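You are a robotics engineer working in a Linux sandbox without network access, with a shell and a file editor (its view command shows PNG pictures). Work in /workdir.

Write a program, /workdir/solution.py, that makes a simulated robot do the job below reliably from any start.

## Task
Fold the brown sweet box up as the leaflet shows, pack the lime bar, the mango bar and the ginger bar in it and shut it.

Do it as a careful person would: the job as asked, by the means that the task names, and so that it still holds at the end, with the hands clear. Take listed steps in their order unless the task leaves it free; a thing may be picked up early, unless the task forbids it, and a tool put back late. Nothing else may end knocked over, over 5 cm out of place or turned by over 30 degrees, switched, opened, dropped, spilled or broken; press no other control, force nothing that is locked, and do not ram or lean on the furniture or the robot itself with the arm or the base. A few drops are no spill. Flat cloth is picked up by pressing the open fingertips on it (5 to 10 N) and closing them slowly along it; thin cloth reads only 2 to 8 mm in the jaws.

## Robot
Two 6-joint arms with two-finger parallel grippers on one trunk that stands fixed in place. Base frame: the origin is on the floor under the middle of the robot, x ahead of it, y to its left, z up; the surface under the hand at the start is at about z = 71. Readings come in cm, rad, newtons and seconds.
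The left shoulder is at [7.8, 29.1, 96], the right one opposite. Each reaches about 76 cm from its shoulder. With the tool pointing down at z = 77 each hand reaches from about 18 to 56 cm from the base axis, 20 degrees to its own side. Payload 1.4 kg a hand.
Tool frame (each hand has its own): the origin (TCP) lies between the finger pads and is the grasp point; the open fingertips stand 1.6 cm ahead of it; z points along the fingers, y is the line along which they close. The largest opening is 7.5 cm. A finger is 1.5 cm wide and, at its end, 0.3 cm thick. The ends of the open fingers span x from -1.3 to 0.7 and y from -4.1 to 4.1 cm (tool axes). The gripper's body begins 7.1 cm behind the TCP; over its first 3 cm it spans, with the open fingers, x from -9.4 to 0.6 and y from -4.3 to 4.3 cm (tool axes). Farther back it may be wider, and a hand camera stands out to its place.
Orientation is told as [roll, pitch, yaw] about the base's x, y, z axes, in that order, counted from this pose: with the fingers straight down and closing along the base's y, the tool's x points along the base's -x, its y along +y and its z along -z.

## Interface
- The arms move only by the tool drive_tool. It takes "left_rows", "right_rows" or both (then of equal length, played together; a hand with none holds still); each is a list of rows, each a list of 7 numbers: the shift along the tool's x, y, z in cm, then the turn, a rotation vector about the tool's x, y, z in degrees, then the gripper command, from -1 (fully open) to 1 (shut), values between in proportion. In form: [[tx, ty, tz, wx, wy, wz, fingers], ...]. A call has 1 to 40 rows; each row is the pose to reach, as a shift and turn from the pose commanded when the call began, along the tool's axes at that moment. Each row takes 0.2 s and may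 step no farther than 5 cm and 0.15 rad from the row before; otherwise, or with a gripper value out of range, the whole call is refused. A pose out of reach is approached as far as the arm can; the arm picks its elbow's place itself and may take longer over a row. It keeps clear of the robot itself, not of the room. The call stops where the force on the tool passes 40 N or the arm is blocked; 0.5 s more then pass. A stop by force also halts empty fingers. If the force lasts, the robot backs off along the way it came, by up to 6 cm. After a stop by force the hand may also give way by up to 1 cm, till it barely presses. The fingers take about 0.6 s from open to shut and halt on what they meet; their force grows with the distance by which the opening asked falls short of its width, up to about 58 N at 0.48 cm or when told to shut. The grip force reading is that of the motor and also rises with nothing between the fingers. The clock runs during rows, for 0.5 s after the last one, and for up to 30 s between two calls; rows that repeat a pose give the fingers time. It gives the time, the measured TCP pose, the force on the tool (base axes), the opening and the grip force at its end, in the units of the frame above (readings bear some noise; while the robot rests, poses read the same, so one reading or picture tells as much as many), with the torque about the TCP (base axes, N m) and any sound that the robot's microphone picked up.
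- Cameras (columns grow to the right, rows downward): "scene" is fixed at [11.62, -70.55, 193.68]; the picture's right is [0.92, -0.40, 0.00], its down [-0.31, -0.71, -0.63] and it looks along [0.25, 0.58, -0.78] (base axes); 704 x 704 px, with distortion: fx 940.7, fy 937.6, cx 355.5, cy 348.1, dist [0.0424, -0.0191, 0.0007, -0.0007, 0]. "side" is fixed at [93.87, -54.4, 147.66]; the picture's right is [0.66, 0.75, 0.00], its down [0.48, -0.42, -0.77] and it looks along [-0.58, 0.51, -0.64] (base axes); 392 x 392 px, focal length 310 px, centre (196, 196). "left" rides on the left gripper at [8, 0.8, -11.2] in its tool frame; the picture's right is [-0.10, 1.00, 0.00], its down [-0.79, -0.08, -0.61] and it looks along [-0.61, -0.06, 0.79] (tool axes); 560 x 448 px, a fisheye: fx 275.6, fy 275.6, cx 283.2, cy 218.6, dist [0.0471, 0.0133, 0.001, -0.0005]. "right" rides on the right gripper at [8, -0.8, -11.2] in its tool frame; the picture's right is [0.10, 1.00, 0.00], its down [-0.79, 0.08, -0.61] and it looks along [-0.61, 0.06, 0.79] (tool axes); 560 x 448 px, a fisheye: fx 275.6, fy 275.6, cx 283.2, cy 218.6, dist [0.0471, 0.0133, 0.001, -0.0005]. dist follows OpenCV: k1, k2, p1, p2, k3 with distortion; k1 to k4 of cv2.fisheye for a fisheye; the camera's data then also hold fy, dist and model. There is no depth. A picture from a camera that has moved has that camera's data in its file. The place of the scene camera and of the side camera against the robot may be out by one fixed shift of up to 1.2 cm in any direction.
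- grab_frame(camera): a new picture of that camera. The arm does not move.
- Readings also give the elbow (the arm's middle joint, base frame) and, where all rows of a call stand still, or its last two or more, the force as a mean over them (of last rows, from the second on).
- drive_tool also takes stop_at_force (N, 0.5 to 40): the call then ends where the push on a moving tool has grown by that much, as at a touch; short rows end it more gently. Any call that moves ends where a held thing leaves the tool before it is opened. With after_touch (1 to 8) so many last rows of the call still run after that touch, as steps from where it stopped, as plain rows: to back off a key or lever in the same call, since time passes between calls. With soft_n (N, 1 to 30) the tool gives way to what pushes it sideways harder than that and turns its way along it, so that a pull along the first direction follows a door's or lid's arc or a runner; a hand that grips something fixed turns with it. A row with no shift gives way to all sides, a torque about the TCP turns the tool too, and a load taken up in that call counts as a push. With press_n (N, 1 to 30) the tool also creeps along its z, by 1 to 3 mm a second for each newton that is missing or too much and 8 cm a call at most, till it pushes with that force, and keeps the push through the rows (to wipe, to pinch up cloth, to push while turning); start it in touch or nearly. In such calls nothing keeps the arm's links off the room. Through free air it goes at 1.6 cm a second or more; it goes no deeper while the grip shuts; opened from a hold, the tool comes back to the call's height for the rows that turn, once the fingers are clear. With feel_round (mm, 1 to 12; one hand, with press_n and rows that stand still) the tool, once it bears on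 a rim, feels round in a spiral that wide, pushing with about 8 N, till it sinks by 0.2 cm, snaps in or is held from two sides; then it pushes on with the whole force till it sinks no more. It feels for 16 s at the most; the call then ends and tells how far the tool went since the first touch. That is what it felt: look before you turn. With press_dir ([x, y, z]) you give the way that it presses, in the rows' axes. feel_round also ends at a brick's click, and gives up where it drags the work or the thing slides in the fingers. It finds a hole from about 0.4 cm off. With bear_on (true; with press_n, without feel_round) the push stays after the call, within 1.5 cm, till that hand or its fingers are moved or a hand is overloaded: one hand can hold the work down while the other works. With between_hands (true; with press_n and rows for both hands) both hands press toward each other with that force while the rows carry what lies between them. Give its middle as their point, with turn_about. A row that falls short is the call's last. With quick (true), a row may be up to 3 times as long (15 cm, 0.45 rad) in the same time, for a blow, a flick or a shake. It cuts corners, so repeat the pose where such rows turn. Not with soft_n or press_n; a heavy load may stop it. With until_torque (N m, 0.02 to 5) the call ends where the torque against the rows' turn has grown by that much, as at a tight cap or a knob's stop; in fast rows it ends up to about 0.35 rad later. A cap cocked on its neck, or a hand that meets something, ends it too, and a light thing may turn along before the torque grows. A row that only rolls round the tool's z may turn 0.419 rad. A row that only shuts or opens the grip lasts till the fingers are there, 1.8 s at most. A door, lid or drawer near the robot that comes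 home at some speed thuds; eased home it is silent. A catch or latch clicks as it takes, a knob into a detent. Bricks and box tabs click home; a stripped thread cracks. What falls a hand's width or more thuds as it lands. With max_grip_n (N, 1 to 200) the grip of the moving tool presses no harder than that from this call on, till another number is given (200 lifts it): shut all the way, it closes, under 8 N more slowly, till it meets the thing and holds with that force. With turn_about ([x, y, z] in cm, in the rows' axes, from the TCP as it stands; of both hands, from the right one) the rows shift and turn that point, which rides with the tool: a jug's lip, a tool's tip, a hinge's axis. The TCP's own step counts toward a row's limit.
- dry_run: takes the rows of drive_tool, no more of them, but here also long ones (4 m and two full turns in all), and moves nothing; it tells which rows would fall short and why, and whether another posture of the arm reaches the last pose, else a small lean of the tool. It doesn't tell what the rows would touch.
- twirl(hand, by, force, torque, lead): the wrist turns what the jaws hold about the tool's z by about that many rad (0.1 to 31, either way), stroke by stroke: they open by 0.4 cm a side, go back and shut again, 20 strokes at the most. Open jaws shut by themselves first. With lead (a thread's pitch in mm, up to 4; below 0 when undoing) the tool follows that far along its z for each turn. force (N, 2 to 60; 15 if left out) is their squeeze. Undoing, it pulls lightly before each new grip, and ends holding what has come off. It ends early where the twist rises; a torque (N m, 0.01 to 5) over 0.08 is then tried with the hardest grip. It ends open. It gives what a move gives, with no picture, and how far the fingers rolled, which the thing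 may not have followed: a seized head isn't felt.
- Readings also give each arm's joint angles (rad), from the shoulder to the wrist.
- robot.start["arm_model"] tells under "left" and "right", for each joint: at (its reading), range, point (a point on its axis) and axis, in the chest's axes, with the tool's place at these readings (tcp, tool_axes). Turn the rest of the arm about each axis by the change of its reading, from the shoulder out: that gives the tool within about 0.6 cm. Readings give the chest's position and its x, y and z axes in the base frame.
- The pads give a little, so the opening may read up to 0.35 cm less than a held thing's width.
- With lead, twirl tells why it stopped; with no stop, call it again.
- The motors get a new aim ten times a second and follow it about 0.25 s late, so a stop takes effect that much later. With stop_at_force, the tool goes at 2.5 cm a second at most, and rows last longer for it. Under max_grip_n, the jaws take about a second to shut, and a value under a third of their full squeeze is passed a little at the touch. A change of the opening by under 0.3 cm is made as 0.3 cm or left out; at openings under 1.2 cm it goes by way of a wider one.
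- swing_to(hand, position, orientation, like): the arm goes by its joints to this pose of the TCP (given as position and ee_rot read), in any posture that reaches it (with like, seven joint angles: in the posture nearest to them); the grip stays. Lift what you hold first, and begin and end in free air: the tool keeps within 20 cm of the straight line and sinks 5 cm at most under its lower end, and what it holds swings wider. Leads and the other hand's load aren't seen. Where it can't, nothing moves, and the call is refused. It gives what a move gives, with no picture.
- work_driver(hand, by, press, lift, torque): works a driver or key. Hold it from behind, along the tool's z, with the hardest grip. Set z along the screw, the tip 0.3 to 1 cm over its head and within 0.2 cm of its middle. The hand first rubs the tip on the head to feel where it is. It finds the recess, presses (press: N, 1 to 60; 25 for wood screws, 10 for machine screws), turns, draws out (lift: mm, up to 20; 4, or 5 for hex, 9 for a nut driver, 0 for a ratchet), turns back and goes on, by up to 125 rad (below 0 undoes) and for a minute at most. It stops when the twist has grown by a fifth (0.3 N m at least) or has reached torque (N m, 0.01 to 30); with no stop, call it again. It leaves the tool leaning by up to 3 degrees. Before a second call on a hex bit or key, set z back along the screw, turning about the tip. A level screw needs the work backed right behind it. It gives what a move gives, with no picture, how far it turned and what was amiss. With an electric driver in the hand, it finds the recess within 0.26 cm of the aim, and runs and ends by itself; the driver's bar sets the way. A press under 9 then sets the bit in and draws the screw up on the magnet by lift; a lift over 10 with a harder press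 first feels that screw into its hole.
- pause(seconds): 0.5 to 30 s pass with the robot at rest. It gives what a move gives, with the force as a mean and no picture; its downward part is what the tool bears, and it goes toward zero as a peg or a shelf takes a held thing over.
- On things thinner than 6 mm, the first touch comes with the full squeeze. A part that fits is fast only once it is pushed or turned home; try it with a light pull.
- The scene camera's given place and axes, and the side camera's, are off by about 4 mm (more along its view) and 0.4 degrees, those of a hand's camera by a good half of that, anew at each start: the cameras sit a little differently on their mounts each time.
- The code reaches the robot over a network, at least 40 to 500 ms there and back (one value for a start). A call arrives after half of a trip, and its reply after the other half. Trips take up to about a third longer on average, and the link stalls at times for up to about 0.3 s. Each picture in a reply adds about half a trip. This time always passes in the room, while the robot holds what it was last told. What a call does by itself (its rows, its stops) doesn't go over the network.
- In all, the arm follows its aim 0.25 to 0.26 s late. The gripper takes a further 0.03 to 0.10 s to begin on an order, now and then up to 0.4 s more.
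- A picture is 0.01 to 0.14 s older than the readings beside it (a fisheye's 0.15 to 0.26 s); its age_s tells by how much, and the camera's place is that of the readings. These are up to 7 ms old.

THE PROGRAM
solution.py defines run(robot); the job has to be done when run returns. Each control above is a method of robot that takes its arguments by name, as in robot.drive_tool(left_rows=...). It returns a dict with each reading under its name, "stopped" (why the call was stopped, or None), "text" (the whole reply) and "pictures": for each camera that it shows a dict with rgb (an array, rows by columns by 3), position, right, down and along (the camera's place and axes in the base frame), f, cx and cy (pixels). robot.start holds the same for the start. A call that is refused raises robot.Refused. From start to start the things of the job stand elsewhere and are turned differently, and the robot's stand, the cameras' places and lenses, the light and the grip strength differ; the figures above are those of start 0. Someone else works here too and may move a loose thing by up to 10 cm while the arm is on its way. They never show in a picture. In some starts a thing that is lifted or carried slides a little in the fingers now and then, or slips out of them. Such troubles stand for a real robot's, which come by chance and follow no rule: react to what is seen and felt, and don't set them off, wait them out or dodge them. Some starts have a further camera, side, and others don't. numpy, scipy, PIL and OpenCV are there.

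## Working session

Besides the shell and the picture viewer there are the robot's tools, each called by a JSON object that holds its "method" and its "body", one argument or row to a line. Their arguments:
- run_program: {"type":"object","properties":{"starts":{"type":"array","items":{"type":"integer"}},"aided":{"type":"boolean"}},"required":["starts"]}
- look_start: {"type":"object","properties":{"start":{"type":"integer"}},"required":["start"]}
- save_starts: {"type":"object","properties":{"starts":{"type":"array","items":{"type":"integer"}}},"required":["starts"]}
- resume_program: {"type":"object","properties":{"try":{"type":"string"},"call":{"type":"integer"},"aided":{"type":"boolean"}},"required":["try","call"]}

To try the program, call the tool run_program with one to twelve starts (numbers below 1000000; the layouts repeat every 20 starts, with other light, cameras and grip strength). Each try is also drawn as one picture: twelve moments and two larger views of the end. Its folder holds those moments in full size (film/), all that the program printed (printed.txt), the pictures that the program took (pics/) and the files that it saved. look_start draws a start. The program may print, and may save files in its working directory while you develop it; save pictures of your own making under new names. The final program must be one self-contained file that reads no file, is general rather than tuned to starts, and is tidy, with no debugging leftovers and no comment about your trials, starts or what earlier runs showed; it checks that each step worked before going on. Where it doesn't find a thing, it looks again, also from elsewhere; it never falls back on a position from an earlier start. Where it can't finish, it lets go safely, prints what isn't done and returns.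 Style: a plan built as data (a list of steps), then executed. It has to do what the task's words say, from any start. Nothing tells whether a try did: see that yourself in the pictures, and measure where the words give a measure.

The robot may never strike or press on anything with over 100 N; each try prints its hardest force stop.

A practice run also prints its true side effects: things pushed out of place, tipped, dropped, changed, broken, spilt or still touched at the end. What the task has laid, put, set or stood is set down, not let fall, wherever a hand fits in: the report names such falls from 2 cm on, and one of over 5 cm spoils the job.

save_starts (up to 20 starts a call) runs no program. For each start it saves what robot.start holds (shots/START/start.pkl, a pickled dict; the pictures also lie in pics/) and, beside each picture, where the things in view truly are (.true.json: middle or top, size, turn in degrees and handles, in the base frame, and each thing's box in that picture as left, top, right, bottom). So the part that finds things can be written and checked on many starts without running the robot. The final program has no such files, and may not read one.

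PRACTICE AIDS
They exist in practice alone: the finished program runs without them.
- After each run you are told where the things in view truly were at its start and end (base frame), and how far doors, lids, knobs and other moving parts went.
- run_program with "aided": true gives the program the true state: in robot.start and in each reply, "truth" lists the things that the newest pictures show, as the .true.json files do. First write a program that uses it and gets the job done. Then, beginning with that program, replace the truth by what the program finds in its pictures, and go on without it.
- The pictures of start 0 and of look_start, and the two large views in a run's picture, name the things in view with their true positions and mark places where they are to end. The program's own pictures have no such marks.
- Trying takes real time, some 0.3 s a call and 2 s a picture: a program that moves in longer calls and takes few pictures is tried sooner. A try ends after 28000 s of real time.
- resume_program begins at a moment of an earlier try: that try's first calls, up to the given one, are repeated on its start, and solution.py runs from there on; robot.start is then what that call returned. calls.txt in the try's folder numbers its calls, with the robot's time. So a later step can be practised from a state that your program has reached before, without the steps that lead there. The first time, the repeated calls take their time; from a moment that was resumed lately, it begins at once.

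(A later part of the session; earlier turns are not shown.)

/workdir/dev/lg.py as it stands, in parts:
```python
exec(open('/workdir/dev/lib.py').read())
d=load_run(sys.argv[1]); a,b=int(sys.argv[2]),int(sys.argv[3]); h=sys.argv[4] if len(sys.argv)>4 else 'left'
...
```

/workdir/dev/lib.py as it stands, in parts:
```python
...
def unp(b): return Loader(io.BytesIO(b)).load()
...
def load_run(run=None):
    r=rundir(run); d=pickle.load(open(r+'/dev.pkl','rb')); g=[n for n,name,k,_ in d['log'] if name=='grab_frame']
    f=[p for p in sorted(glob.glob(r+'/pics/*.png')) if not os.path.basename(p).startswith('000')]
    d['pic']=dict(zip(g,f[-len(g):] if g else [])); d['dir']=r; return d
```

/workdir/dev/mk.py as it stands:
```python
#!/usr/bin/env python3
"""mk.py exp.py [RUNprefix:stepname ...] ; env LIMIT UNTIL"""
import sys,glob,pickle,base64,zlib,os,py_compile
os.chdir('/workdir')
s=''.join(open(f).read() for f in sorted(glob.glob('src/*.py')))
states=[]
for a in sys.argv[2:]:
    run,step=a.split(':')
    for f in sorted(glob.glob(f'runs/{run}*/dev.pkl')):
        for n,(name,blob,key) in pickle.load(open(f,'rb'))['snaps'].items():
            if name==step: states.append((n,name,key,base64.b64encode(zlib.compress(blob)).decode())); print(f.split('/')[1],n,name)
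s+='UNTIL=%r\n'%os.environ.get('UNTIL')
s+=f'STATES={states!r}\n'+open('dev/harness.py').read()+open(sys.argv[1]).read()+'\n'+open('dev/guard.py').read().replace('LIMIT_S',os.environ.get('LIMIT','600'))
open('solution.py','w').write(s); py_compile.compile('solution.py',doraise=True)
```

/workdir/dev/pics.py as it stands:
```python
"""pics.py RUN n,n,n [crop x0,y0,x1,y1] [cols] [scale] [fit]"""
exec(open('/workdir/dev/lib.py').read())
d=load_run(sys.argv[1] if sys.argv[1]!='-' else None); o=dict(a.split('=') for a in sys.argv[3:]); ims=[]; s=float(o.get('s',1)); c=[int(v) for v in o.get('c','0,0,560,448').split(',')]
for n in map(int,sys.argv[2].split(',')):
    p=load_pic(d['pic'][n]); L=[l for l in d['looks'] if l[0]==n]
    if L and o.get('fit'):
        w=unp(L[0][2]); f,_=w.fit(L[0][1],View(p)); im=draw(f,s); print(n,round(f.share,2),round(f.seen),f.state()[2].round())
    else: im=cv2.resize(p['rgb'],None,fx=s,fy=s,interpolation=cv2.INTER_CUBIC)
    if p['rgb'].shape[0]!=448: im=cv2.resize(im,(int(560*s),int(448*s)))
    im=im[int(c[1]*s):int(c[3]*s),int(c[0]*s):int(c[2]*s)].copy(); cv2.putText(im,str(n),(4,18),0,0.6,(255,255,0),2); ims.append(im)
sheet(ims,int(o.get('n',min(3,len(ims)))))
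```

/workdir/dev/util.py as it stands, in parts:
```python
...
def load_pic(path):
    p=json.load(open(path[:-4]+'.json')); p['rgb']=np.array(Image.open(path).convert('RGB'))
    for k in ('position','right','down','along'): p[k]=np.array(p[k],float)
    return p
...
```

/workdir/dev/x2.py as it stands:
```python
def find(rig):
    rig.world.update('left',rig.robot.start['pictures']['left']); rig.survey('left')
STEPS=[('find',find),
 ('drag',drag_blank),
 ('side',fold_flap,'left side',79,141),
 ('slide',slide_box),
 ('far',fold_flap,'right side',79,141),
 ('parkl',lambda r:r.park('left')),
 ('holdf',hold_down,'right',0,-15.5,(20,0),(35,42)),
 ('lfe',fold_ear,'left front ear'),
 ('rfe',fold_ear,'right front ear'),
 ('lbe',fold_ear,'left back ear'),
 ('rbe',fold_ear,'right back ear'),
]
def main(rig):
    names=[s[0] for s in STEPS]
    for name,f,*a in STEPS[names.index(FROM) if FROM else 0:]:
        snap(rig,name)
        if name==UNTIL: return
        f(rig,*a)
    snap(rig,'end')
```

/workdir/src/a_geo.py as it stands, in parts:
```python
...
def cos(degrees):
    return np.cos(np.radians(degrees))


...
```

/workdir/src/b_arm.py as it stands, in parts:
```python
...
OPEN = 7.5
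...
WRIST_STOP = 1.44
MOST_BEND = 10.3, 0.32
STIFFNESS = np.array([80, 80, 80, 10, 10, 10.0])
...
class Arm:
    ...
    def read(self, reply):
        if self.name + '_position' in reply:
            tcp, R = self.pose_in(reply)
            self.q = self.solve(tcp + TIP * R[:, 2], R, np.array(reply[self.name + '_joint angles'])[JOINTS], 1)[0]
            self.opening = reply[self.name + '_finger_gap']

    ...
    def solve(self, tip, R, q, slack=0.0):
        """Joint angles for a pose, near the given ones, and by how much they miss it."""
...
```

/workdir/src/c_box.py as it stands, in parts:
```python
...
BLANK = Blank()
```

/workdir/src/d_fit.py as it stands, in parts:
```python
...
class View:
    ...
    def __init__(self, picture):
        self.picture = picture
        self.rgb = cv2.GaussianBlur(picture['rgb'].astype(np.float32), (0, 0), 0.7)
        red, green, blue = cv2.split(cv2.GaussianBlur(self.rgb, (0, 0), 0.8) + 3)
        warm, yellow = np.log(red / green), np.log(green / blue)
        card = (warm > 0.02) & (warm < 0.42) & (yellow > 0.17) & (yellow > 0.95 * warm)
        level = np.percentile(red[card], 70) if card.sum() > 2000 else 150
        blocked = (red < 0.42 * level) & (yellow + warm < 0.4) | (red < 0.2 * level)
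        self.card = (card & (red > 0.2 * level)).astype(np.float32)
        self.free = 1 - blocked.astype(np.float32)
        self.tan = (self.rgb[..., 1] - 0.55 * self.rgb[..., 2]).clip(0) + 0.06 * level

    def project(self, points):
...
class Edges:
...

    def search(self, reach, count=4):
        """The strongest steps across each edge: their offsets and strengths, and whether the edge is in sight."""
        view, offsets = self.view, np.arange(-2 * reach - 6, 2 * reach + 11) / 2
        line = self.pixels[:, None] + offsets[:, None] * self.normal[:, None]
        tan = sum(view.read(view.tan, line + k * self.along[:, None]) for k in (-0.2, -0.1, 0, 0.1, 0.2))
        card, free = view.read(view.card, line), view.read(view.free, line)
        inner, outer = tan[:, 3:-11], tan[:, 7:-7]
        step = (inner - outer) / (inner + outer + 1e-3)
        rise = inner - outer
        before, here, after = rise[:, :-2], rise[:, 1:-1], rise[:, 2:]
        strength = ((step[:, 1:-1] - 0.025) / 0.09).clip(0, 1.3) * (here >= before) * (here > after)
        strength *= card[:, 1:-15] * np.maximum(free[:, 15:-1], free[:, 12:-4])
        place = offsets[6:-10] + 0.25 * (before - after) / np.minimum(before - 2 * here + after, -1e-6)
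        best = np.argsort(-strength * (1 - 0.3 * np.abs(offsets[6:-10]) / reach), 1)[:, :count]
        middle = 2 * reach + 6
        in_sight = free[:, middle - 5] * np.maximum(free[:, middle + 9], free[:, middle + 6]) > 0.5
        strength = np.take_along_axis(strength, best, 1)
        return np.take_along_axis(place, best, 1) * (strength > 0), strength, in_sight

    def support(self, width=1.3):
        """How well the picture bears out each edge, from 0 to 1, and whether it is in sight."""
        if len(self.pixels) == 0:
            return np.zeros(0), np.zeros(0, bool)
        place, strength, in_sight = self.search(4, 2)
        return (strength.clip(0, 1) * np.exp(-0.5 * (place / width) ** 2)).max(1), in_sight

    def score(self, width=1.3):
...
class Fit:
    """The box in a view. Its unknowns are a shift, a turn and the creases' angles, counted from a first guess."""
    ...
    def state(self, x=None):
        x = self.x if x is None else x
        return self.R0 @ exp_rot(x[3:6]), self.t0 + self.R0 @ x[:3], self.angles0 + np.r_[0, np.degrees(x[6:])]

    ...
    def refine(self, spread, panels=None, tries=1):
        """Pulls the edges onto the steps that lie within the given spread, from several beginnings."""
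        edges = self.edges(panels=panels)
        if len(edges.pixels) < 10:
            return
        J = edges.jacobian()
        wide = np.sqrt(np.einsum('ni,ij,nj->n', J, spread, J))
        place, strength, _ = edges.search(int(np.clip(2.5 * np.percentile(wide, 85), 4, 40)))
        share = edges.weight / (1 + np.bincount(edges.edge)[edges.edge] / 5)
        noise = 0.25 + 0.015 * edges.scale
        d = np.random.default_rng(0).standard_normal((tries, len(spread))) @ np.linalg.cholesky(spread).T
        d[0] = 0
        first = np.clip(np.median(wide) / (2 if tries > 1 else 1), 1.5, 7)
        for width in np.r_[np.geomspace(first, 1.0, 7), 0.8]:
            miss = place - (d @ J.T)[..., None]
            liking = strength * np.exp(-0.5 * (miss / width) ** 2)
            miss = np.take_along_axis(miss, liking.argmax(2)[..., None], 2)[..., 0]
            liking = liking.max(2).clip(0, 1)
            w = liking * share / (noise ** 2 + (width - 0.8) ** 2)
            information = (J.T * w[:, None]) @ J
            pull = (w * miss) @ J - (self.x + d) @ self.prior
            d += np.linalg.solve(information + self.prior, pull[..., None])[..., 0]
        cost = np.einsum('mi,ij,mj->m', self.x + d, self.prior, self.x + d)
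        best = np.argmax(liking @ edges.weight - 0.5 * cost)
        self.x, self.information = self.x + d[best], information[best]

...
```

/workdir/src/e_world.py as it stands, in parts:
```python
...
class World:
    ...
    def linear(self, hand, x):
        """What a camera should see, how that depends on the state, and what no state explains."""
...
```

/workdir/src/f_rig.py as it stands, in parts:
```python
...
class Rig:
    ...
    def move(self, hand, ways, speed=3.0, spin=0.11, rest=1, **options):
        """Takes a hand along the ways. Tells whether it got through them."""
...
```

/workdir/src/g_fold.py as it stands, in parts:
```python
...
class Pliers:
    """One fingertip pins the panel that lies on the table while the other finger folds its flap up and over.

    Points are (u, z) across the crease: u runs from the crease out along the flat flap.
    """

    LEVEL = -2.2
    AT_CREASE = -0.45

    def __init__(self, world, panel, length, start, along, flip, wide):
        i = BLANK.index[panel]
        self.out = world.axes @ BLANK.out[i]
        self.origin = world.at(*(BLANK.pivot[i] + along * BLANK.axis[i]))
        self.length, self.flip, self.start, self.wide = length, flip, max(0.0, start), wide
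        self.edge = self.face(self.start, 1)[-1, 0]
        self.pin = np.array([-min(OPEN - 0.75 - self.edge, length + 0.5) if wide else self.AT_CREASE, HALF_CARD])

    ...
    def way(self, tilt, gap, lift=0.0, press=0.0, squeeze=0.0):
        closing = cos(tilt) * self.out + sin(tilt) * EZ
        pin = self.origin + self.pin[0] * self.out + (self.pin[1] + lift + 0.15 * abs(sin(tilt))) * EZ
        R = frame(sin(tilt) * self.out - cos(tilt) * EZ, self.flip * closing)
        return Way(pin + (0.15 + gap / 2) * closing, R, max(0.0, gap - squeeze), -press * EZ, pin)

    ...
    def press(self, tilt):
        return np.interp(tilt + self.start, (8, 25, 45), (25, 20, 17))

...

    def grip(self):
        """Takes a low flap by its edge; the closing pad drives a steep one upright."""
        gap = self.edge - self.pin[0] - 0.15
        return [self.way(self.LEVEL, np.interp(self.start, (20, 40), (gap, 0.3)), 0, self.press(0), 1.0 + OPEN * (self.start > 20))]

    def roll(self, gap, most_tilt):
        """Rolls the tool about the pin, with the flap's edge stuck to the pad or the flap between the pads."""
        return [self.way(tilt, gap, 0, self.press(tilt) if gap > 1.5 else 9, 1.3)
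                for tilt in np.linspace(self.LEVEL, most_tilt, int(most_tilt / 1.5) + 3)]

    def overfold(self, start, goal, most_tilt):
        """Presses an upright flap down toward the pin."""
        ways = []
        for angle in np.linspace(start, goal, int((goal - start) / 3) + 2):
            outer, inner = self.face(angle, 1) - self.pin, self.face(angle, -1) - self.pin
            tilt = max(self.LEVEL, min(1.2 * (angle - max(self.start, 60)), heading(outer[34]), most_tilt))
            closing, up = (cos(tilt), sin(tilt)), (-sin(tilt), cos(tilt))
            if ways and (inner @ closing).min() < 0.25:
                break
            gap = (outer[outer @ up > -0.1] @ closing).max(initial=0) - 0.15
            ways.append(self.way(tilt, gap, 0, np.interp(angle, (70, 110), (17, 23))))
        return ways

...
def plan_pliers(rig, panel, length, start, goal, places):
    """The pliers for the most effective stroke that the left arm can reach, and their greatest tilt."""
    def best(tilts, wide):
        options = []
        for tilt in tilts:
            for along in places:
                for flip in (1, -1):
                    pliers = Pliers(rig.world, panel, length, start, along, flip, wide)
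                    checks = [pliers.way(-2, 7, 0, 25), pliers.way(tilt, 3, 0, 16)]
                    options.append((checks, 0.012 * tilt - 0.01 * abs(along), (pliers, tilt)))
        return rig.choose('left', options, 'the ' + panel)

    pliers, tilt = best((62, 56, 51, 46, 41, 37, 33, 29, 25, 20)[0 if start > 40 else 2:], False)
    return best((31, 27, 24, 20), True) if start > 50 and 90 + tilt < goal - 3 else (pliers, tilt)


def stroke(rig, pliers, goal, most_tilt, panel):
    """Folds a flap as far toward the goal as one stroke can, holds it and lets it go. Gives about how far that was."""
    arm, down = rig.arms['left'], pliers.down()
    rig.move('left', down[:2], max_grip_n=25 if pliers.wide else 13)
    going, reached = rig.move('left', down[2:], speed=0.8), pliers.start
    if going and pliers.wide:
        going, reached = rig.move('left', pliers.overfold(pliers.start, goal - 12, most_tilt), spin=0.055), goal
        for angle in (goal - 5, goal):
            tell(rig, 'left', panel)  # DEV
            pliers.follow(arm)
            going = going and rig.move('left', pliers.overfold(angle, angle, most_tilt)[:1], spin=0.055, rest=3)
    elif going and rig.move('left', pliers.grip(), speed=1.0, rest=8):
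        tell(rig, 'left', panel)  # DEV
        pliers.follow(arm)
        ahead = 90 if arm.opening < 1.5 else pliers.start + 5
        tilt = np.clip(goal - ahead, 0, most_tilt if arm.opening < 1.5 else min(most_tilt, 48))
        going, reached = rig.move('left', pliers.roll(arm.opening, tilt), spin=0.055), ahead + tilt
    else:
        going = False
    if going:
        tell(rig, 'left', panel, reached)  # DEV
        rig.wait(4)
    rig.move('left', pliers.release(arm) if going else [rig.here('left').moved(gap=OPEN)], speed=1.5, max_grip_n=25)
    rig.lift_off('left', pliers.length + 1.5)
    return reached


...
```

{"method": "resume_program", "body": {
  "try": "033_start3",
  "call": 104,
  "aided": true
}}

```text
start 3: the program ran to its end; ended at 490 s after 124 calls; force stops 0; side effects: none; picture: runs/034_start3/film.png
truly, at the start (base frame, cm): brown sweet box middle [45.2, 17.2, 73.1], turned -30.0 degrees; lime bar middle [44.4, -10.8, 74.7], turned -101.0 degrees; brown sweet box inside top [45.3, 17.3, 73.3], turned -30.0 degrees; mango bar middle [52.3, -12.3, 74.7], turned -101.0 degrees; ginger bar middle [60.1, -13.8, 74.7], turned -101.0 degrees; brown sweet box left side middle [36.0, 22.4, 73.1], turned to -0.0 degrees (shut 90.0, open 0.0); brown sweet box left front ear middle [31.2, 13.9, 73.1], turned to -0.0 degrees (shut 90.0, open 0.0); brown sweet box left back ear middle [40.7, 30.6, 73.1], turned to 0.0 degrees (shut 90.0, open 0.0); brown sweet box front wall middle [40.5, 8.9, 73.1], turned to -0.0 degrees (shut 90.0, open 0.0); brown sweet box wall top middle [39.2, 6.6, 73.1], turned to -0.0 degrees (shut 90.0, open 0.0); brown sweet box inner wall middle [37.8, 4.3, 73.1], turned to 0.0 degrees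 (shut 90.0, open 0.0); brown sweet box back wall middle [49.9, 25.5, 73.1], turned to -0.0 degrees (shut 90.0, open 0.0); wooden tray middle [28.0, -41.5, 74.1], turned 0.0 degrees; brown sweet box left lid wing middle [46.2, 38.2, 73.1], turned to 0.0 degrees (shut 90.0, open 0.0); brown sweet box right side middle [54.3, 12.0, 73.1], turned to -0.0 degrees (shut 90.0, open 0.0); brown sweet box right front ear middle [49.5, 3.5, 73.1], turned to -0.0 degrees (shut 90.0, open 0.0)
truly, at the end (base frame, cm): brown sweet box middle [38.6, 19.6, 73.2], turned -6.0 degrees; lime bar middle [44.4, -10.8, 74.7], turned -101.0 degrees; brown sweet box inside top [38.6, 19.8, 73.3], turned -6.0 degrees; mango bar middle [52.3, -12.3, 74.7], turned -101.0 degrees; ginger bar middle [60.1, -13.8, 74.7], turned -101.0 degrees; brown sweet box right side middle [47.0, 18.7, 75.5], turned to 82.8 degrees (shut 90.0, open 0.0); brown sweet box right back ear middle [48.0, 28.1, 75.5], turned to -0.6 degrees (shut 90.0, open 0.0); brown sweet box right front ear middle [46.0, 9.0, 75.5], turned to -0.7 degrees (shut 90.0, open 0.0); brown sweet box back wall middle [39.6, 29.1, 73.2], turned to -0.0 degrees (shut 90.0, open 0.0); brown sweet box front wall middle [37.6, 10.1, 73.2], turned to 0.0 degrees (shut 90.0, open 0.0); brown sweet box left side middle [30.0, 20.5, 75.5], turned to 77.4 degrees (shut 90.0, open 0.0); brown sweet box wall top middle [37.4, 7.4, 73.2], turned to -0.0 degrees (shut 90.0, open 0.0); brown sweet box left back ear middle [30.9, 29.9, 75.4], turned to -1.2 degrees (shut 90.0, open 0.0); brown sweet box left front ear middle [28.9, 10.8, 75.4], turned to -1.1 degrees (shut 90.0, open 0.0); brown sweet box inner wall middle [37.1, 4.8, 73.2],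 turned to 0.0 degrees (shut 90.0, open 0.0); brown sweet box lid middle [40.5, 38.0, 73.1], turned to -0.0 degrees (shut 90.0, open 0.0)
truly, parts that move: brown sweet box left side turns from 90 (shut) to 0 (open) degrees: -0 at the start, -0 to 135.1 on the way, 77.4 at the end; brown sweet box left front ear turns from 90 (shut) to 0 (open) degrees: -0 at the start, -1.7 to -0 on the way, -1.1 at the end; brown sweet box left back ear turns from 90 (shut) to 0 (open) degrees: 0 at the start, -1.7 to 0 on the way, -1.2 at the end; brown sweet box front wall turns from 90 (shut) to 0 (open) degrees: -0 at the start, -0 to 0.1 on the way, 0 at the end; brown sweet box wall top turns from 90 (shut) to 0 (open) degrees: -0 at the start, -0 to -0 on the way, -0 at the end; brown sweet box inner wall turns from 90 (shut) to 0 (open) degrees: 0 at the start, 0 to 0 on the way, 0 at the end; brown sweet box back wall turns from 90 (shut) to 0 (open) degrees: -0 at the start, -0.2 to 0.1 on the way, -0 at the end; brown sweet box left lid wing turns from 90 (shut) to 0 (open) degrees: 0 at the start, 0 to 0 on the way, 0 at the end
real s 394 cpu 10
```

```bash
cd /workdir; cut -c1-130 runs/034_start3/out.txt
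```

```text
resumed far 104 mismatch 0.02
== far @105 t=208.1
  #107 l 0.72/103 box 41.8 18.6 -7 err(-0.3 0.1 -0.5 1 t0) ls 75/78
   #111  tilt -2.4 in(-0.34 0.17) out(4.51 -0.03) gap 4.86 F 11.5 flap 0.2
   #113 53.0 tilt 47.1 in(-0.18 0.51) out(2.13 3.00) gap 3.39 F 0.1 flap 3.0
  #119 l 0.72/107 box 41.7 18.7 -7 err(-0.4 0.2 -0.5 1 t0) rs 3/3
   #123  tilt -2.6 in(-0.57 0.18) out(4.57 -0.05) gap 5.15 F 14.2 flap 4.1
   #125 55.6 tilt 47.4 in(-0.46 0.54) out(2.21 3.44) gap 3.94 F 0.1 flap 7.8
  #131 l 0.70/98 box 41.5 18.8 -8 err(-0.5 0.2 -0.5 0 t0) rs 7/8
   #135  tilt -2.1 in(-0.31 0.22) out(4.59 0.04) gap 4.90 F 15.4 flap 8.2
   #137 60.2 tilt 47.4 in(-0.15 0.53) out(2.34 3.24) gap 3.68 F 0.0 flap 10.3
  #143 l 0.72/100 box 41.3 18.9 -8 err(-0.4 0.2 -0.5 0 t0) rs 10/10
   #147  tilt -2.2 in(-0.26 0.21) out(4.54 0.03) gap 4.80 F 11.4 flap 10.3
   #149 63.2 tilt 48.0 in(-0.09 0.60) out(2.74 3.74) gap 4.22 F 10.0 flap 60.6
  #155 l 0.70/96 box 41.3 19.0 -7 err(-0.4 0.2 -0.5 1 t0) rs 32/32
   #159  tilt 0.1 in(-0.35 0.26) out(3.94 0.27) gap 4.29 F 8.1 flap 32.3
   #161 84.8 tilt 47.4 in(-0.23 0.74) out(2.09 3.26) gap 3.42 F 8.6 flap 83.9
  #167 l 0.72/103 box 41.2 19.0 -7 err(-0.4 0.2 -0.5 1 t0) rs 47/47
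   #171  tilt -1.5 in(-0.06 0.29) out(0.55 0.27) gap 0.61 F 3.8 flap 86.8
   #173 139.7 tilt 49.4 in(-0.51 0.56) out(0.43 1.66) gap 1.44 F 14.8 flap 120.0
  #179 l 0.79/112 box 41.3 19.0 -6 err(-0.5 0.2 -0.5 1 t0) rs 69/70
   #183  tilt -1.6 in(-0.09 0.26) out(0.13 0.25) gap 0.22 F 33.0 flap 88.4
   #186 147.7 tilt 58.5 in(-0.45 0.55) out(0.47 2.05) gap 1.76 F 12.4 flap 124.3
  #192 l 0.78/113 box 41.5 19.0 -5 err(-0.5 0.3 -0.5 -0 t0) rs 72/73
   #196  tilt 28.0 in(-4.65 0.42) out(-1.63 2.02) gap 3.42 F 0.1 flap 134.1
   #198  tilt 29.1 in(-4.02 0.38) out(-1.61 1.72) gap 2.75 F 2.8 flap 136.4
   #199 stopped in row 4 (left hand): the arm was blocked (hand on something outside); the commanded pose is now the measured one
  #205 l 0.75/108 box 40.6 19.2 -6 err(-0.4 0.2 -0.4 0 t0) ls 75/77
   #209  tilt 25.7 in(-4.48 0.35) out(-1.77 1.66) gap 3.01 F 3.3 flap 137.8
   #211  tilt 26.1 in(-3.88 0.33) out(-1.78 1.36) gap 2.34 F 3.6 flap 139.7
   #212 stopped in row 4 (left hand): the arm was blocked (hand on something outside); the commanded pose is now the measured one
  #218 l 0.77/106 box 39.6 19.5 -6 err(-0.4 0.2 -0.4 1 t0) ls 74/77
   #222  tilt 21.4 in(-4.28 0.27) out(-1.65 1.29) gap 2.82 F 3.5 flap 138.8
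   #224  tilt 21.0 in(-3.45 0.33) out(-1.60 1.04) gap 1.98 F 3.2 flap 140.2
   #225 stopped in row 5 (left hand): the arm was blocked; the commanded pose is now the measured one
Traceback (most recent call last):
  File "solution.py", line 1241, in run
    try: main(rig)
         ~~~~^^^^^
  File "solution.py", line 1272, in main
    f(rig,*a)
    ~^^^^^^^^
  File "solution.py", line 1022, in fold_flap
    raise Failed(f'the {panel} does not stay folded')
<run_path>.Failed: the right side does not stay folded
```

```bash
cd /workdir; python3 dev/pics.py 034 107,155,205 fit=1 s=1.2 n=3
```

```text
107 0.72 103 [ 0. 75. -0. -1. -1. -0.  1. -0. -0. -0. -0.  0. -0.  0. -0.]
155 0.7 96 [ 0. 76. -0. -0. 32.  0. -1. -0. -0. -0.  0.  0. -0.  0.  1.]
205 0.75 108 [ 0. 75. -0. -0. 72. -0.  0. -0. -0. -0.  0.  0. -0.  0.  0.]
```

View /workdir/v/a.png

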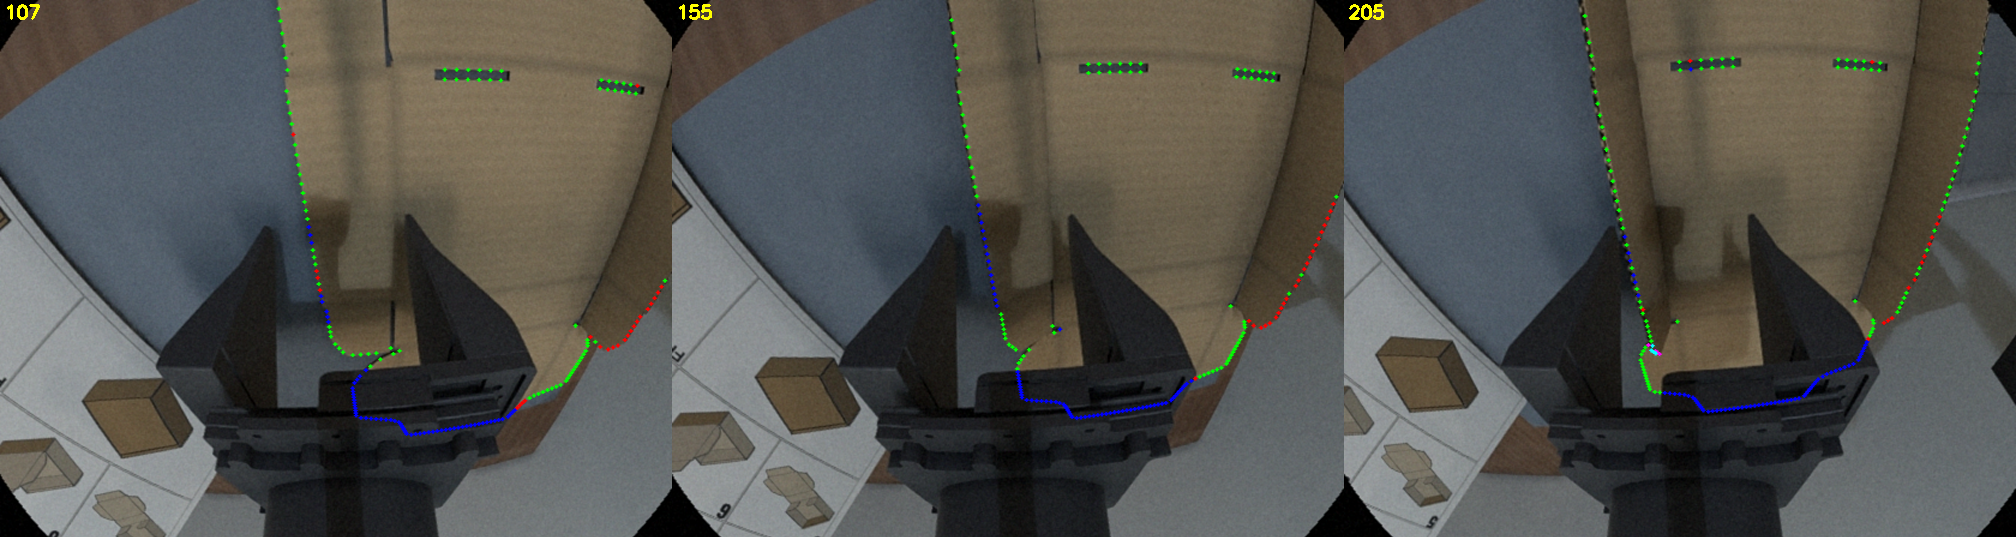

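```bash
cd /workdir; cat > dev/ev.py <<'E'
exec(open('/workdir/dev/lib.py').read())
runs=sys.argv[1].split(','); step=int(sys.argv[2])
data=[]
for r in runs:
    d=load_run(r)
    for n,h,blob,T in d['looks'][::step]:
        if n in d['pic']: data.append((r,n,h,blob,load_pic(d['pic'][n]),{t['name'].replace('brown sweet box','').strip():t for t in T or []}))
V0=View
def trial(name,mod):
    global View
    class V(V0):
        def __init__(s,p): V0.__init__(s,p); mod(s)
    View=V; sh=[];er=[]
    for r,n,h,blob,p,T in data:
        w=unp(blob); seen,H,noise=w.linear(h,w.x); f=Fit(V(p),*seen,H@w.P@H.T+4*noise).solve(); sh.append(f.share); a=f.state()[2]
        er+=[a[i]-T[k]['now'] for i,k in enumerate(BLANK.names) if k in T and T[k].get('now',0)>2]
    print(name,'share',np.percentile(sh,[0,10,50]).round(2),'err',np.mean(er).round(2),np.std(er).round(2),np.abs(er).max().round(1))
def coef(c,o):
    def m(s):
        lvl=np.percentile(s.rgb[...,0][s.card>0],70); s.tan=(s.rgb[...,1]-c*s.rgb[...,2]).clip(0)+o*lvl
    return m
if __name__=='__main__':
  for c,o in ((0.55,.06),(0.7,.06),(0.8,.06),(0.9,.08)): trial(f'{c} {o}',coef(c,o))
E
python3 dev/ev.py 033_start3,033_start16,034,030,031 2
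```

```text
0.55 0.06 share [0.65 0.66 0.82] err -0.97 1.15 2.6
0.7 0.06 share [0.69 0.73 0.84] err -1.15 1.24 3.6
0.8 0.06 share [0.74 0.79 0.86] err -1.42 1.38 4.5
0.9 0.08 share [0.74 0.81 0.87] err -1.69 1.45 4.3
```

```bash
cd /workdir; python3 - <<'E'
s=open('src/d_fit.py').read()
s=s.replace('''        self.tan = (self.rgb[..., 1] - 0.55 * self.rgb[..., 2]).clip(0) + 0.06 * level
''','''        self.tan, self.hue = ((self.rgb[..., 1] - k * self.rgb[..., 2]).clip(0) + 0.07 * level for k in (0.55, 0.88))
''')
s=s.replace("def search(self, reach, count=4):","def search(self, image, reach, count=4):")
s=s.replace("tan = sum(view.read(view.tan, line","tan = sum(view.read(image, line")
s=s.replace('''        place, strength, in_sight = self.search(4, 2)
        return (strength.clip(0, 1) * np.exp(-0.5 * (place / width) ** 2)).max(1), in_sight
''','''        support = 0
        for image in (self.view.tan, self.view.hue):
            place, strength, in_sight = self.search(image, 4, 2)
            support = np.maximum(support, (strength.clip(0, 1) * np.exp(-0.5 * (place / width) ** 2)).max(1))
        return support, in_sight
''')
s=s.replace("edges.search(int(np.clip","edges.search(self.view.tan, int(np.clip")
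open('src/d_fit.py','w').write(s)

s=open('src/b_arm.py').read()
s=s.replace("MOST_BEND = 10.3, 0.32","MOST_BEND = 9.8, 0.31")
open('src/b_arm.py','w').write(s)

s=open('src/g_fold.py').read()
s=s.replace("    AT_CREASE = -0.45\n","    STEEP = 28\n")
s=s.replace("-min(OPEN - 0.75 - self.edge, length + 0.5) if wide else self.AT_CREASE","-min(OPEN - 0.75 - self.edge, length + 0.5 if wide else 2.0 if start < 45 else 0.8)")
a=s.index('    def grip(self):'); b=s.index('    def overfold(')
s=s[:a]+'''    def grip(self):
        """Takes a low flap by its edge; the closing pad drives a steep one upright and pinches it."""
        if self.start < self.STEEP:
            return [self.way(self.LEVEL, self.edge - self.pin[0] - 0.15, 0, self.press(0), 1.2)]
        return [self.way(self.LEVEL, gap, 0, 19, 2.5) for gap in np.linspace(self.edge - self.pin[0], 0.3, 8)]

    def roll(self, gap, most_tilt):
        """Rolls the tool about the pin, with the flap's edge stuck to the pad or the flap between the pads."""
        tilts = np.linspace(self.LEVEL, most_tilt, int(most_tilt / 1.8) + 3)
        if gap < 1.5:
            return [self.way(tilt, 0.3, 0, 9, 1) for tilt in tilts]
        return [self.way(tilt, gap - 3.5 * (1 - cos(tilt)), 0, self.press(tilt), np.interp(tilt, (10, 35), (1.2, 2.3))) for tilt in tilts]

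'''+s[b:]
s=s.replace("max_grip_n=25 if pliers.wide else 13)","max_grip_n=13 if pliers.start < pliers.STEEP else 35)")
s=s.replace("rig.move('left', pliers.grip(), speed=1.0, rest=8)","rig.move('left', pliers.grip(), speed=1.0, rest=5)")
s=s.replace('''        ahead = 90 if arm.opening < 1.5 else pliers.start + 5
        tilt = np.clip(goal - ahead, 0, most_tilt if arm.opening < 1.5 else min(most_tilt, 48))
''','''        ahead, most = (86, 62) if arm.opening < 1.5 else (pliers.start + 5, 46 if pliers.start > 3 else 25)
        tilt = np.clip(goal - ahead, 0, min(most, most_tilt))
''')
s=s.replace("if start > 50 and 90 + tilt < goal - 3 else","if start > 50 and tilt < 45 and 86 + tilt < goal - 3 else")
s=s.replace("(62, 56, 51, 46, 41, 37, 33, 29, 25, 20)[0 if start > 40 else 2:]","(62, 56, 51, 46, 41, 37, 33, 29, 25, 20)[0 if start > Pliers.STEEP else 3:]")
s=s.replace("speed=1.5, max_grip_n=25)\n    rig.lift_off","speed=1.5, max_grip_n=35)\n    rig.lift_off")
open('src/g_fold.py','w').write(s)
E
sed -i 's/^  for c,o in.*/  trial("now",lambda s:None)/' dev/ev.py; python3 dev/ev.py 033_start3,033_start16,034,030,031 4;  UNTIL=lfe LIMIT=900 dev/mk.py dev/x2.py
```

```text
now share [0.8  0.82 0.85] err -0.92 1.18 2.5
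```

{"method": "run_program", "body": {
  "starts": [16,1,9],
  "aided": true
}}

```text
start 16: the program ran to its end; ended at 599 s after 318 calls; force stops 2, the hardest at 40 N; side effects: none; picture: runs/035_start16/film.png
truly, at the start (base frame, cm): brown sweet box middle [46.3, 16.4, 73.1], turned 31.0 degrees; lime bar middle [45.4, -12.5, 74.7], turned -88.0 degrees; brown sweet box inside top [46.2, 16.6, 73.3], turned 31.0 degrees; mango bar middle [53.4, -12.3, 74.7], turned -88.0 degrees; ginger bar middle [61.4, -12.0, 74.7], turned -88.0 degrees; brown sweet box left back ear middle [32.4, 19.2, 73.1], turned to 0.0 degrees (shut 90.0, open 0.0); brown sweet box left side middle [37.2, 11.1, 73.1], turned to 0.0 degrees (shut 90.0, open 0.0); brown sweet box back wall middle [41.4, 24.6, 73.1], turned to -0.0 degrees (shut 90.0, open 0.0); brown sweet box left lid wing middle [28.6, 27.8, 73.1], turned to 0.0 degrees (shut 90.0, open 0.0); wooden tray middle [28.0, -41.5, 74.1], turned 0.0 degrees; brown sweet box left front ear middle [42.2, 2.7, 73.1], turned to -0.0 degrees (shut 90.0, open 0.0); brown sweet box lid middle [36.9, 32.4, 73.1], turned to -0.0 degrees (shut 90.0, open 0.0); brown sweet box front wall middle [51.1, 8.2, 73.1], turned to -0.0 degrees (shut 90.0, open 0.0); brown sweet box wall top middle [52.5, 5.9, 73.1], turned to -0.0 degrees (shut 90.0, open 0.0); brown sweet box right back ear middle [50.5, 29.9, 73.1], turned to 0.0 degrees (shut 90.0, open 0.0); brown sweet box right side middle [55.3, 21.8, 73.1], turned to -0.0 degrees (shut 90.0, open 0.0)
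truly, at the end (base frame, cm): brown sweet box middle [32.9, 20.4, 73.2], turned -14.0 degrees; lime bar middle [45.4, -12.5, 74.7], turned -88.0 degrees; brown sweet box inside top [32.9, 20.6, 73.3], turned -14.0 degrees; mango bar middle [53.4, -12.3, 74.7], turned -88.0 degrees; ginger bar middle [61.4, -12.0, 74.7], turned -88.0 degrees; brown sweet box right side middle [43.0, 17.9, 73.6], turned to 12.0 degrees (shut 90.0, open 0.0); brown sweet box right back ear middle [45.3, 27.0, 73.6], turned to 0.2 degrees (shut 90.0, open 0.0); brown sweet box right front ear middle [40.7, 8.4, 73.7], turned to 0.2 degrees (shut 90.0, open 0.0); brown sweet box front wall middle [30.6, 11.2, 73.2], turned to 0.1 degrees (shut 90.0, open 0.0); brown sweet box back wall middle [35.2, 29.6, 73.2], turned to -0.0 degrees (shut 90.0, open 0.0); brown sweet box left side middle [24.6, 22.5, 75.5], turned to 80.2 degrees (shut 90.0, open 0.0); brown sweet box wall top middle [29.9, 8.6, 73.2], turned to -0.0 degrees (shut 90.0, open 0.0); brown sweet box inner wall middle [29.3, 6.0, 73.2], turned to 0.0 degrees (shut 90.0, open 0.0); brown sweet box left back ear middle [26.9, 31.7, 75.5], turned to -0.3 degrees (shut 90.0, open 0.0); brown sweet box left front ear middle [22.2, 13.0, 75.5], turned to -0.2 degrees (shut 90.0, open 0.0); brown sweet box right lid wing middle [46.7, 36.3, 73.2], turned to 0.3 degrees (shut 90.0, open 0.0)
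truly, parts that move: brown sweet box left back ear turns from 90 (shut) to 0 (open) degrees: 0 at the start, -7.1 to 0 on the way, -0.3 at the end; brown sweet box left side turns from 90 (shut) to 0 (open) degrees: 0 at the start, 0 to 137.9 on the way, 80.2 at the end; brown sweet box back wall turns from 90 (shut) to 0 (open) degrees: -0 at the start, -0.3 to 0.6 on the way, -0 at the end; brown sweet box left lid wing turns from 90 (shut) to 0 (open) degrees: 0 at the start, 0 to 0 on the way, -0 at the end; brown sweet box left front ear turns from 90 (shut) to 0 (open) degrees: -0 at the start, -7.1 to -0 on the way, -0.2 at the end; brown sweet box lid turns from 90 (shut) to 0 (open) degrees: -0 at the start, -0.1 to 0.1 on the way, -0 at the end; brown sweet box front wall turns from 90 (shut) to 0 (open) degrees: -0 at the start, -0 to 0.5 on the way, 0.1 at the end; brown sweet box wall top turns from 90 (shut) to 0 (open) degrees: -0 at the start, -0.1 to -0 on the way, -0 at the end
real s 814 cpu 34

start 1: the program ran to its end; ended at 251 s after 134 calls; force stops 0; side effects: none; picture: runs/035_start1/film.png
truly, at the start (base frame, cm): brown sweet box middle [48.5, 18.4, 73.1], turned -6.0 degrees; lime bar middle [40.9, -11.4, 74.7], turned -91.0 degrees; brown sweet box inside top [48.5, 18.5, 73.3], turned -6.0 degrees; mango bar middle [48.9, -11.4, 74.7], turned -91.0 degrees; ginger bar middle [56.9, -11.5, 74.7], turned -91.0 degrees; brown sweet box left side middle [38.0, 19.6, 73.1], turned to -0.0 degrees (shut 90.0, open 0.0); brown sweet box left front ear middle [36.9, 9.9, 73.1], turned to -0.0 degrees (shut 90.0, open 0.0); brown sweet box left back ear middle [39.1, 29.0, 73.1], turned to 0.0 degrees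 (shut 90.0, open 0.0); sweets board middle [48.9, -11.4, 73.4], turned -91.0 degrees; brown sweet box front wall middle [47.4, 8.9, 73.1], turned to -0.0 degrees (shut 90.0, open 0.0); brown sweet box wall top middle [47.1, 6.2, 73.1], turned to -0.0 degrees (shut 90.0, open 0.0); brown sweet box back wall middle [49.5, 27.8, 73.1], turned to -0.0 degrees (shut 90.0, open 0.0); brown sweet box inner wall middle [46.8, 3.6, 73.1], turned to 0.0 degrees (shut 90.0, open 0.0); brown sweet box left lid wing middle [41.2, 38.2, 73.1], turned to 0.0 degrees (shut 90.0, open 0.0); brown sweet box right side middle [58.9, 17.2, 73.1], turned to -0.0 degrees (shut 90.0, open 0.0); brown sweet box lid middle [50.6, 36.8, 73.1], turned to 0.0 degrees (shut 90.0, open 0.0)
truly, at the end (base frame, cm): brown sweet box middle [41.5, 18.5, 73.2], turned -11.0 degrees; lime bar middle [40.9, -11.4, 74.7], turned -91.0 degrees; brown sweet box inside top [41.5, 18.7, 73.3], turned -11.0 degrees; mango bar middle [48.9, -11.4, 74.7], turned -91.0 degrees; ginger bar middle [56.9, -11.5, 74.7], turned -91.0 degrees; brown sweet box left side middle [31.2, 20.5, 73.2], turned to 0.1 degrees (shut 90.0, open 0.0); brown sweet box left back ear middle [33.0, 29.8, 73.2], turned to 0.1 degrees (shut 90.0, open 0.0); brown sweet box left front ear middle [29.4, 10.9, 73.2], turned to 0.0 degrees (shut 90.0, open 0.0); brown sweet box front wall middle [39.7, 9.2, 73.2], turned to 0.0 degrees (shut 90.0, open 0.0); brown sweet box back wall middle [43.3, 27.9, 73.2], turned to 0.0 degrees (shut 90.0, open 0.0); brown sweet box wall top middle [39.2, 6.5, 73.2], turned to -0.0 degrees (shut 90.0, open 0.0); brown sweet box inner wall middle [38.7, 3.9, 73.2], turned to -0.0 degrees (shut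 90.0, open 0.0); brown sweet box right side middle [51.8, 16.6, 73.2], turned to 0.0 degrees (shut 90.0, open 0.0); brown sweet box left lid wing middle [35.7, 38.8, 73.2], turned to 0.0 degrees (shut 90.0, open 0.0); brown sweet box right back ear middle [53.6, 25.9, 73.2], turned to 0.0 degrees (shut 90.0, open 0.0); brown sweet box right front ear middle [50.0, 7.0, 73.2], turned to -0.0 degrees (shut 90.0, open 0.0)
truly, parts that move: brown sweet box left side turns from 90 (shut) to 0 (open) degrees: -0 at the start, -0 to 0.5 on the way, 0.1 at the end; brown sweet box left front ear turns from 90 (shut) to 0 (open) degrees: -0 at the start, -0 to -0 on the way, 0 at the end; brown sweet box left back ear turns from 90 (shut) to 0 (open) degrees: 0 at the start, 0 to 0.1 on the way, 0.1 at the end; brown sweet box front wall turns from 90 (shut) to 0 (open) degrees: -0 at the start, -0 to -0 on the way, 0 at the end; brown sweet box wall top turns from 90 (shut) to 0 (open) degrees: -0 at the start, -0 to -0 on the way, -0 at the end; brown sweet box back wall turns from 90 (shut) to 0 (open) degrees: -0 at the start, -0 to -0 on the way, 0 at the end; brown sweet box inner wall turns from 90 (shut) to 0 (open) degrees: 0 at the start, 0 to 0 on the way, -0 at the end; brown sweet box left lid wing turns from 90 (shut) to 0 (open) degrees: 0 at the start, 0 to 0 on the way, 0 at the end
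real s 335 cpu 10

start 9: the program ran to its end; ended at 70 s after 39 calls; force stops 0; side effects: none; picture: runs/035_start9/film.png
truly, at the start (base frame, cm): brown sweet box middle [47.0, 17.2, 73.1], turned -24.0 degrees; lime bar middle [45.7, -11.0, 74.7], turned -93.0 degrees; brown sweet box inside top [47.0, 17.4, 73.3], turned -24.0 degrees; mango bar middle [53.7, -11.4, 74.7], turned -93.0 degrees; ginger bar middle [61.7, -11.9, 74.7], turned -93.0 degrees; brown sweet box left side middle [37.3, 21.4, 73.1], turned to -0.0 degrees (shut 90.0, open 0.0); brown sweet box left front ear middle [33.4, 12.5, 73.1], turned to -0.0 degrees (shut 90.0, open 0.0); brown sweet box front wall middle [43.1, 8.5, 73.1], turned to -0.0 degrees (shut 90.0, open 0.0); brown sweet box left back ear middle [41.1, 30.1, 73.1], turned to 0.0 degrees (shut 90.0, open 0.0); brown sweet box wall top middle [42.1, 6.0, 73.1], turned to -0.0 degrees (shut 90.0, open 0.0); brown sweet box inner wall middle [41.0, 3.6, 73.1], turned to 0.0 degrees (shut 90.0, open 0.0); brown sweet box back wall middle [50.8, 25.9, 73.1], turned to -0.0 degrees (shut 90.0, open 0.0); sweets board middle [53.7, -11.4, 73.4], turned -93.0 degrees; brown sweet box right side middle [56.6, 13.0, 73.1], turned to -0.0 degrees (shut 90.0, open 0.0); brown sweet box right front ear middle [52.7, 4.1, 73.1], turned to -0.0 degrees (shut 90.0, open 0.0); brown sweet box left lid wing middle [45.8, 38.2, 73.1], turned to 0.0 degrees (shut 90.0, open 0.0)
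truly, at the end (base frame, cm): brown sweet box middle [40.5, 18.8, 73.2], turned -26.0 degrees; lime bar middle [45.7, -11.0, 74.7], turned -93.0 degrees; brown sweet box inside top [40.6, 18.9, 73.3], turned -26.0 degrees; mango bar middle [53.7, -11.4, 74.7], turned -93.0 degrees; ginger bar middle [61.7, -11.9, 74.7], turned -93.0 degrees; brown sweet box left side middle [31.1, 23.5, 73.2], turned to 0.0 degrees (shut 90.0, open 0.0); brown sweet box back wall middle [44.7, 27.3, 73.2], turned to 0.0 degrees (shut 90.0, open 0.0); brown sweet box front wall middle [36.2, 10.3, 73.2], turned to 0.0 degrees (shut 90.0, open 0.0); brown sweet box right side middle [49.9, 14.1, 73.2], turned to 0.0 degrees (shut 90.0, open 0.0); brown sweet box wall top middle [35.0, 7.8, 73.2], turned to 0.0 degrees (shut 90.0, open 0.0); brown sweet box left back ear middle [35.3, 31.9, 73.2], turned to 0.1 degrees (shut 90.0, open 0.0); brown sweet box left front ear middle [26.7, 14.7, 73.2], turned to -0.0 degrees (shut 90.0, open 0.0); brown sweet box right back ear middle [54.1, 22.6, 73.2], turned to 0.0 degrees (shut 90.0, open 0.0); brown sweet box inner wall middle [33.9, 5.5, 73.2], turned to 0.0 degrees (shut 90.0, open 0.0); brown sweet box right front ear middle [45.6, 5.4, 73.2], turned to 0.0 degrees (shut 90.0, open 0.0); brown sweet box lid middle [48.7, 35.4, 73.2], turned to -0.0 degrees (shut 90.0, open 0.0)
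truly, parts that move: brown sweet box left side turns from 90 (shut) to 0 (open) degrees: -0 at the start, -0 to -0 on the way, 0 at the end; brown sweet box left front ear turns from 90 (shut) to 0 (open) degrees: -0 at the start, -0 to -0 on the way, -0 at the end; brown sweet box front wall turns from 90 (shut) to 0 (open) degrees: -0 at the start, -0 to -0 on the way, 0 at the end; brown sweet box left back ear turns from 90 (shut) to 0 (open) degrees: 0 at the start, 0 to 0.1 on the way, 0.1 at the end; brown sweet box wall top turns from 90 (shut) to 0 (open) degrees: -0 at the start, -0 to -0 on the way, 0 at the end; brown sweet box inner wall turns from 90 (shut) to 0 (open) degrees: 0 at the start, 0 to 0 on the way, 0 at the end; brown sweet box back wall turns from 90 (shut) to 0 (open) degrees: -0 at the start, -0 to -0 on the way, 0 at the end; brown sweet box right side turns from 90 (shut) to 0 (open) degrees: -0 at the start, -0 to -0 on the way, 0 at the end
real s 93 cpu 2
```

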